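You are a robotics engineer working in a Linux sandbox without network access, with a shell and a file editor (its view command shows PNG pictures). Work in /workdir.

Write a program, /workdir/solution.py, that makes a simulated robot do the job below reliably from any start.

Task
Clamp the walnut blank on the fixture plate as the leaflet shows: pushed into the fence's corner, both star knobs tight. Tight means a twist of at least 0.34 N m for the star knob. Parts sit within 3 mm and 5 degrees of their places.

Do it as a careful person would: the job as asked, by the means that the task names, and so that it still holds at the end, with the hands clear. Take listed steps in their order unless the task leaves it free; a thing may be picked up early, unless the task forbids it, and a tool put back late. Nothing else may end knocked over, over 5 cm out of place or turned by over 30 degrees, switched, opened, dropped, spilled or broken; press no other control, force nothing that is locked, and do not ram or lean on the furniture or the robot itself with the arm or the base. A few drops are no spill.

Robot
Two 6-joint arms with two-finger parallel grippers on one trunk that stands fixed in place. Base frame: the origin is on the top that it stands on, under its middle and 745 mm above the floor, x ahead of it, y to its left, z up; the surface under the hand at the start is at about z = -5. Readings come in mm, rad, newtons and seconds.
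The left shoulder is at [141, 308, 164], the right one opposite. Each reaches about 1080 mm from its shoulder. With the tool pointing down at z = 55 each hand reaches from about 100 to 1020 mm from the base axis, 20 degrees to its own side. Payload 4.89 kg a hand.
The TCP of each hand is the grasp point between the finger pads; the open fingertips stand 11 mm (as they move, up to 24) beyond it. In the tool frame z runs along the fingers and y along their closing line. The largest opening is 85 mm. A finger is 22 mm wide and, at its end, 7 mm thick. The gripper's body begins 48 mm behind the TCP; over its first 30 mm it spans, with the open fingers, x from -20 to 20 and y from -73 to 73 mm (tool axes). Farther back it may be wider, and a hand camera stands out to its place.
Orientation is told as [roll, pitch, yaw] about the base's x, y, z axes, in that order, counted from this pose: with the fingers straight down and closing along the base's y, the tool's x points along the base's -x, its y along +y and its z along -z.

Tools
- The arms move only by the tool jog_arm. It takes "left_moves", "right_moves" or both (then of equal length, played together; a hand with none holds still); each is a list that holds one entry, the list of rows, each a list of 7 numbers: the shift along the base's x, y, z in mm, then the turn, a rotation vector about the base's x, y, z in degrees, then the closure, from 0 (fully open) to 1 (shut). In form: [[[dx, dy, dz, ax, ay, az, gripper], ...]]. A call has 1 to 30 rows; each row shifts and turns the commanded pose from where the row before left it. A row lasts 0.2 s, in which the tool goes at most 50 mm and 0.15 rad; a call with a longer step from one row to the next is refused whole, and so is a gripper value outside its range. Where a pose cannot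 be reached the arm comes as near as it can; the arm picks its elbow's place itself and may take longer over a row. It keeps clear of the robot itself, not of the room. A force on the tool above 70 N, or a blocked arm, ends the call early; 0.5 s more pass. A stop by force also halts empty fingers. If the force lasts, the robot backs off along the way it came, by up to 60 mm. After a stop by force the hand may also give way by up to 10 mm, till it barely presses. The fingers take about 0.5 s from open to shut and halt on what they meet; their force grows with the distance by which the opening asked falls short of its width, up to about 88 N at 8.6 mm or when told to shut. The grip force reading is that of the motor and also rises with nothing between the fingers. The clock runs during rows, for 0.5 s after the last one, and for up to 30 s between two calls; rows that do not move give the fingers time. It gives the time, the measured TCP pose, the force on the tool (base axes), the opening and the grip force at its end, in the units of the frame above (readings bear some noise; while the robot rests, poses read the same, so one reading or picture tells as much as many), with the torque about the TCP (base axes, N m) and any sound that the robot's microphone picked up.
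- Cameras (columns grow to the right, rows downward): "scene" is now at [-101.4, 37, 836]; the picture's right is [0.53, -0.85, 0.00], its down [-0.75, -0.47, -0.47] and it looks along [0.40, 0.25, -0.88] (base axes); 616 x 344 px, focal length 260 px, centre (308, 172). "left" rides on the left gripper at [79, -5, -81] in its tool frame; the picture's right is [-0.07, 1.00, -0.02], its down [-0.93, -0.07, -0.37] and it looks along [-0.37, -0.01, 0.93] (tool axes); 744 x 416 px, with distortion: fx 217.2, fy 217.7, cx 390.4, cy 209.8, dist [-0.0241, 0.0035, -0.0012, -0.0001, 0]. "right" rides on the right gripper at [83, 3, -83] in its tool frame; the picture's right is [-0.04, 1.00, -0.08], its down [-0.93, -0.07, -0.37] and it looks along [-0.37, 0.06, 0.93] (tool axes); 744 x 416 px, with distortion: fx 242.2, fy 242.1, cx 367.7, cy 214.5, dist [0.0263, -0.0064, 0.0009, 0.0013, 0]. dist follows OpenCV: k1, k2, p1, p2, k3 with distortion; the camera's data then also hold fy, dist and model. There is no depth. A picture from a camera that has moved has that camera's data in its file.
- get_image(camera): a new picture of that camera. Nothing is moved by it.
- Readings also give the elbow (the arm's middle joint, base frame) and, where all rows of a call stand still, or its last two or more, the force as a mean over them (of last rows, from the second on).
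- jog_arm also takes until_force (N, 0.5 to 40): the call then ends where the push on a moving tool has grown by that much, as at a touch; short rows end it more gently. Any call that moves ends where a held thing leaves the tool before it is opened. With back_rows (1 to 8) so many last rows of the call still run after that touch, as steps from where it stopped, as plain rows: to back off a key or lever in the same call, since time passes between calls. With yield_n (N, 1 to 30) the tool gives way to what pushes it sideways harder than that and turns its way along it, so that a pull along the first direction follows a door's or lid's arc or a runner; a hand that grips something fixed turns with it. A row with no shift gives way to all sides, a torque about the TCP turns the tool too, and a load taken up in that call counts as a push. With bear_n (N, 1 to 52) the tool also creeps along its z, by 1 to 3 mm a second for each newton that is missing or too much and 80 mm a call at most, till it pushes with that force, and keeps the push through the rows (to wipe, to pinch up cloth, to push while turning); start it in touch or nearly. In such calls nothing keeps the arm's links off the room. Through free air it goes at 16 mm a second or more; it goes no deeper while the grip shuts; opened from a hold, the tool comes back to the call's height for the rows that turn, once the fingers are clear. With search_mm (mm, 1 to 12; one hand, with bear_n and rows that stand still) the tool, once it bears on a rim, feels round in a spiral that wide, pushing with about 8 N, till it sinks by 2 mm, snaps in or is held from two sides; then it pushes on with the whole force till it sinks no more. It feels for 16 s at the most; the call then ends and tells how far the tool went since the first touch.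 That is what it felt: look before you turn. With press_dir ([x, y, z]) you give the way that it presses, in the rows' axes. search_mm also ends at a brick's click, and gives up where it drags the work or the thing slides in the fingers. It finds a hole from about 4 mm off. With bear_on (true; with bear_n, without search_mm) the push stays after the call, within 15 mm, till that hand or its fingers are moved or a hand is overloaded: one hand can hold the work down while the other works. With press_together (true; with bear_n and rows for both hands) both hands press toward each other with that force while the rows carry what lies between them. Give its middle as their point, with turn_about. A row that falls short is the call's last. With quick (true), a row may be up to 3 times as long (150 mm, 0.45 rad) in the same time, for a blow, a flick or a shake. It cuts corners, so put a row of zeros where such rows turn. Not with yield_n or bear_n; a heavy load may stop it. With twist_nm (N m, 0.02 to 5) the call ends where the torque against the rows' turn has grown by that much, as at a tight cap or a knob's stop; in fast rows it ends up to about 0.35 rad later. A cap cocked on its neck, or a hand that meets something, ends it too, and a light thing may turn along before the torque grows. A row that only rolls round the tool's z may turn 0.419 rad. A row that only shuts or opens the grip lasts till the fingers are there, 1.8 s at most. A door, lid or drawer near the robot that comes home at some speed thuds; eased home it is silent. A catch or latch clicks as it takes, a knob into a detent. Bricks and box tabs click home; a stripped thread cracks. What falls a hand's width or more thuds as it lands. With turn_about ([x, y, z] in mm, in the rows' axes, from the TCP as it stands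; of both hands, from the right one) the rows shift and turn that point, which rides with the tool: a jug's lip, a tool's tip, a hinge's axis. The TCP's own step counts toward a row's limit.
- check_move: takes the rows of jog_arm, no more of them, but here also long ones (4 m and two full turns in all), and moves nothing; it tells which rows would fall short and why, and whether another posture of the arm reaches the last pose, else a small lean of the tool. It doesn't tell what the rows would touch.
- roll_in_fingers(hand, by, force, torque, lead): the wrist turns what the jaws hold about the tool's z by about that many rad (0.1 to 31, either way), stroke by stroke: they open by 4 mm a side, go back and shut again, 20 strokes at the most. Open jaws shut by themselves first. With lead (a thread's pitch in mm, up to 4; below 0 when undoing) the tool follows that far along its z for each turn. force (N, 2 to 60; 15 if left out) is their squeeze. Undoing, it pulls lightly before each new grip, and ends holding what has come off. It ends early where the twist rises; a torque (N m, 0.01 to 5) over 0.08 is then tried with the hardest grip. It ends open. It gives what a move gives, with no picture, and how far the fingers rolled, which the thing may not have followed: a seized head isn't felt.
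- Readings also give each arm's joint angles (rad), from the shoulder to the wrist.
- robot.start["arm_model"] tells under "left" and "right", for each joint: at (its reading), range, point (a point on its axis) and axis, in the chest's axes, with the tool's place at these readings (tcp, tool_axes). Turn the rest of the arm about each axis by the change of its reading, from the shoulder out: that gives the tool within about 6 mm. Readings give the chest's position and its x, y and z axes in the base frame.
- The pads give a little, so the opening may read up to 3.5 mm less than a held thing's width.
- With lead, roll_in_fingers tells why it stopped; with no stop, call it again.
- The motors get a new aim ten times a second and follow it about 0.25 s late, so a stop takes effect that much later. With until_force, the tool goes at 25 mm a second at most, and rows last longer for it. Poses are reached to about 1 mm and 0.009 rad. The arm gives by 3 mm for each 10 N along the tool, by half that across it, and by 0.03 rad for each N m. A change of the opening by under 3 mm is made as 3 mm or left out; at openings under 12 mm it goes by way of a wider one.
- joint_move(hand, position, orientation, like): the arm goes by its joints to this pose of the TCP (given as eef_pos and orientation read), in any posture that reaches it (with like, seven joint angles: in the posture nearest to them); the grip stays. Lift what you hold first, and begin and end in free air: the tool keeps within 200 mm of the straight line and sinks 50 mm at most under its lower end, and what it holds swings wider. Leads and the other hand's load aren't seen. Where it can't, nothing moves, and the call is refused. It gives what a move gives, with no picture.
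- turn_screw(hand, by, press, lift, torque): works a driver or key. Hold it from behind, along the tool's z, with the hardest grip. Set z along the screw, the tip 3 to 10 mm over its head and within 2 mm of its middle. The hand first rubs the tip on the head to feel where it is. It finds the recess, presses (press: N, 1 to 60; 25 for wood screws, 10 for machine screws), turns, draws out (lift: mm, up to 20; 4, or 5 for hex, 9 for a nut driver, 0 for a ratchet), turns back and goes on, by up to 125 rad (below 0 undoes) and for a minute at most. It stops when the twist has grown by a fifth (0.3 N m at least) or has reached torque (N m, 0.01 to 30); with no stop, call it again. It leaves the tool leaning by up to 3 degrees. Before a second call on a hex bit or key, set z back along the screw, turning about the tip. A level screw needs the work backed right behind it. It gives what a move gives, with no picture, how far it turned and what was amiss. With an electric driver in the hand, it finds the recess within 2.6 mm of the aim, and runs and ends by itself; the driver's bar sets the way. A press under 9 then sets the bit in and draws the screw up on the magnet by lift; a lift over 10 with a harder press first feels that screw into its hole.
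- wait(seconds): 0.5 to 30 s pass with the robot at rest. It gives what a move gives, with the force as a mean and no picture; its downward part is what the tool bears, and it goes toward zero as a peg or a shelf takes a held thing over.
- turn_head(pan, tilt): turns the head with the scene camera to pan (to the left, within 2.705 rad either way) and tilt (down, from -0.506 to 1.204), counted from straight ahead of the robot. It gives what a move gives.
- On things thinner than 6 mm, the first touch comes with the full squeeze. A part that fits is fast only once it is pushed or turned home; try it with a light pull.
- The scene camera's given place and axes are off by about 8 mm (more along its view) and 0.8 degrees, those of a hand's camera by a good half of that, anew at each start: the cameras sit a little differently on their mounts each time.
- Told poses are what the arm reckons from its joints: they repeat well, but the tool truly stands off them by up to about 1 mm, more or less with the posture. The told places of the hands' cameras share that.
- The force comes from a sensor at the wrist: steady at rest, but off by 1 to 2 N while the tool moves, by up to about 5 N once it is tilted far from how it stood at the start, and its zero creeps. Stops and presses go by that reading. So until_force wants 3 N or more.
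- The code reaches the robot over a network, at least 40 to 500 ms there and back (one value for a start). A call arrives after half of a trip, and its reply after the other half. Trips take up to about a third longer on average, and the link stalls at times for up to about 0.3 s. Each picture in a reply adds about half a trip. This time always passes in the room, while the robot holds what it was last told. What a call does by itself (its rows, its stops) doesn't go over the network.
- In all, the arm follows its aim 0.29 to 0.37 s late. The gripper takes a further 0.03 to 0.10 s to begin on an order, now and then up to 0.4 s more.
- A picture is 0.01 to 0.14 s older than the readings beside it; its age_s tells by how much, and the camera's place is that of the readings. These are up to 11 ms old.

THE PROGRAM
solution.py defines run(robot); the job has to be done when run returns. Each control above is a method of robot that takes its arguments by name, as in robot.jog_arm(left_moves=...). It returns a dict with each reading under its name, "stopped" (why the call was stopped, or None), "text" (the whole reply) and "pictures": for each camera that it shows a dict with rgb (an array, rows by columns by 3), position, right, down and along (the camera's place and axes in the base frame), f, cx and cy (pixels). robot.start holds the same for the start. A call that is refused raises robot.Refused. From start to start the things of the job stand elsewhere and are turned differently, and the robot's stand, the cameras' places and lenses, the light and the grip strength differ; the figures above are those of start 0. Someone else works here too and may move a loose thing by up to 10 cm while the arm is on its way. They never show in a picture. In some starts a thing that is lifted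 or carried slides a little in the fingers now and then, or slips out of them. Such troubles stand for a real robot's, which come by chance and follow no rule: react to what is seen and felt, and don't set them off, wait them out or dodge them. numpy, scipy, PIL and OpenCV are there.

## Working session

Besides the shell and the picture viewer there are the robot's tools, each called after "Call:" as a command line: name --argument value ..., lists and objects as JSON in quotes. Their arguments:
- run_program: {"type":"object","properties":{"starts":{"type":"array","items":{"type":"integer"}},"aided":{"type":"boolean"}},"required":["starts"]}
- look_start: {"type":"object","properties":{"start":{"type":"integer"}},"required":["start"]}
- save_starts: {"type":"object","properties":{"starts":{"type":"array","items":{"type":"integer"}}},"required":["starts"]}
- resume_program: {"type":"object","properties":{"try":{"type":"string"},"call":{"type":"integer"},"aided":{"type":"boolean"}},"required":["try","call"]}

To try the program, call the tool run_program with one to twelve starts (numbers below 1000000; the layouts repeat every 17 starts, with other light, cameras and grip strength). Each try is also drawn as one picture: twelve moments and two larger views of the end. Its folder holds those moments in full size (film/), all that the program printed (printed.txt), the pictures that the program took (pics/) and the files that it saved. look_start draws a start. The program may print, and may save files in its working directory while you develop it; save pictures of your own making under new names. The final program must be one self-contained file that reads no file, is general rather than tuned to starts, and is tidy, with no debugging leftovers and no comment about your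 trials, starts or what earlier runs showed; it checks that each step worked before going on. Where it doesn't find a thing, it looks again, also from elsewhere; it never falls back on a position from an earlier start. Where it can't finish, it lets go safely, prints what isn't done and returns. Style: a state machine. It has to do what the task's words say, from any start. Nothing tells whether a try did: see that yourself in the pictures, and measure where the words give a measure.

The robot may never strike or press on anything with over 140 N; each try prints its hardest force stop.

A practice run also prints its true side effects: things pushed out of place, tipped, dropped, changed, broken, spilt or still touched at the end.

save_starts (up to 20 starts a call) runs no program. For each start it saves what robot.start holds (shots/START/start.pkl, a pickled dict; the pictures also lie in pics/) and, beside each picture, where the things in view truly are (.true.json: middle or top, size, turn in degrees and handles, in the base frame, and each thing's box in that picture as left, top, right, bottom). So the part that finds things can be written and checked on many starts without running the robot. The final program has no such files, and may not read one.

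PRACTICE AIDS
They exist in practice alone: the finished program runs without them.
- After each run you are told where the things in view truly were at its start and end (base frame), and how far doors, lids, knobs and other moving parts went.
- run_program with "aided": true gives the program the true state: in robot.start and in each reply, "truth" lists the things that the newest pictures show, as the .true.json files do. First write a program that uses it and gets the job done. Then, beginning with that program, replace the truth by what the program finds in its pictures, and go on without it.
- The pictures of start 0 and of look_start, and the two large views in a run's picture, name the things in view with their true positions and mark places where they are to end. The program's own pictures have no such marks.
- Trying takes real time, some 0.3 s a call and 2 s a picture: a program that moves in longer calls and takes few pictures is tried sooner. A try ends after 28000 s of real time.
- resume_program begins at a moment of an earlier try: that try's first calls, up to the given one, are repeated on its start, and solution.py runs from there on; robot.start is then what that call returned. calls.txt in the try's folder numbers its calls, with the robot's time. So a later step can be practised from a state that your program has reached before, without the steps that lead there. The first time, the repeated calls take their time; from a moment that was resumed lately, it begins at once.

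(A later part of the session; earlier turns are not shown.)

View /workdir/tmp/a.png

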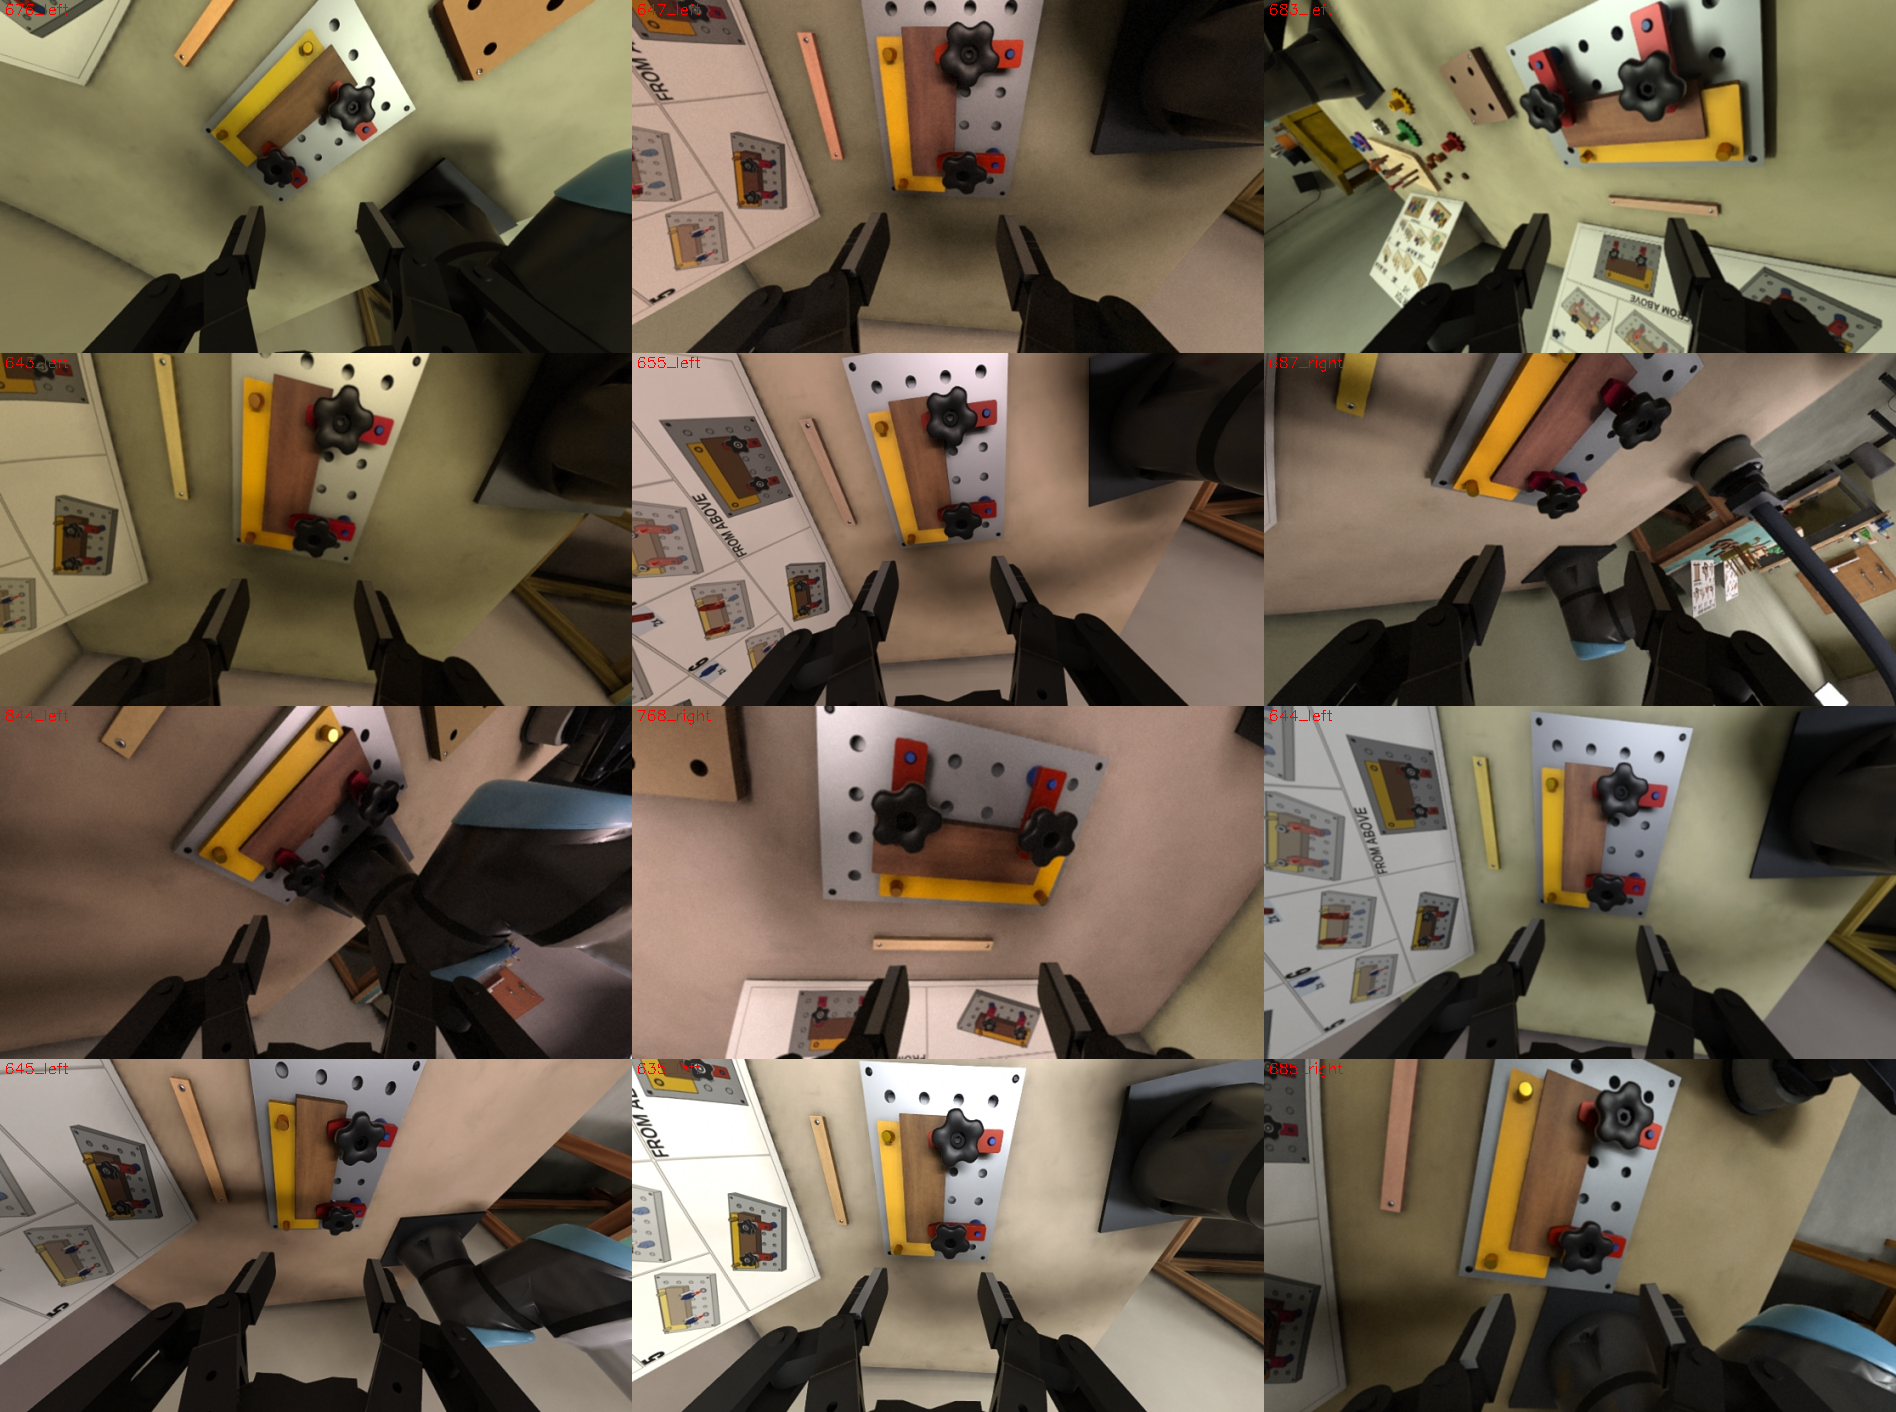

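View /workdir/tmp/b.png

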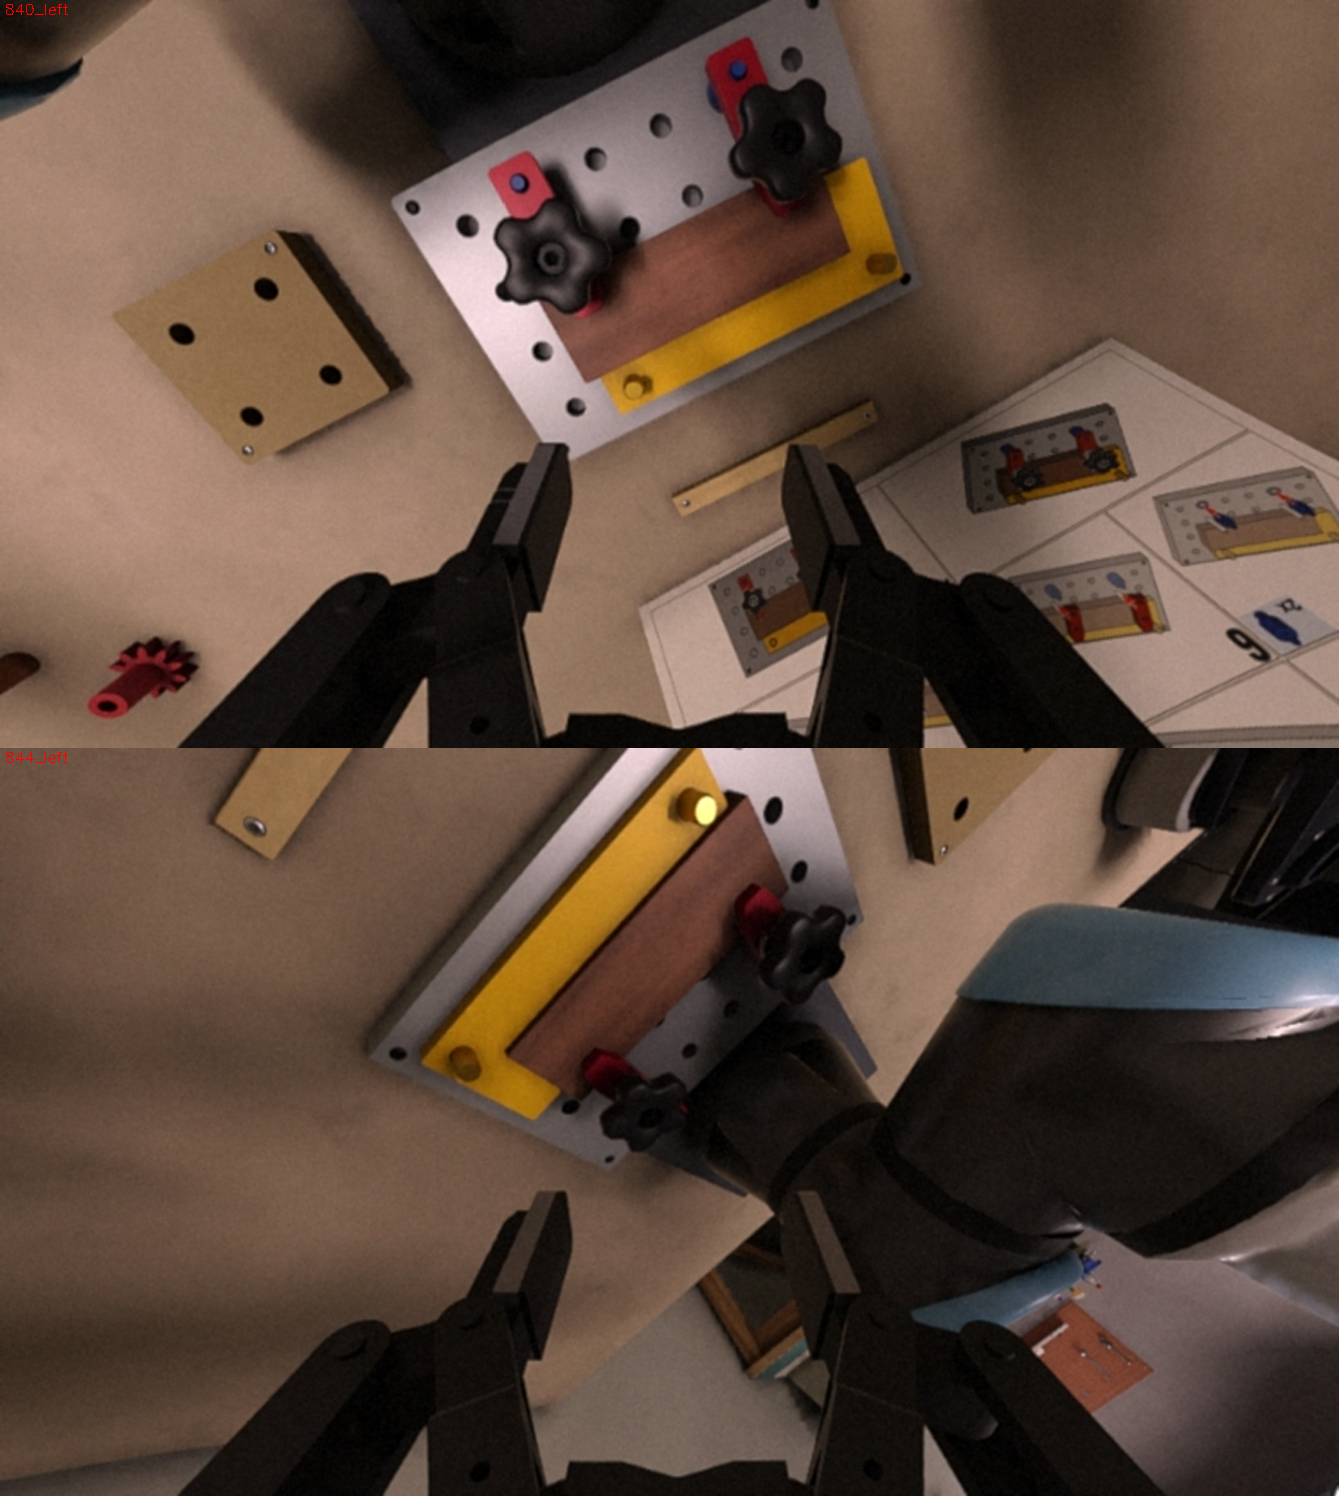

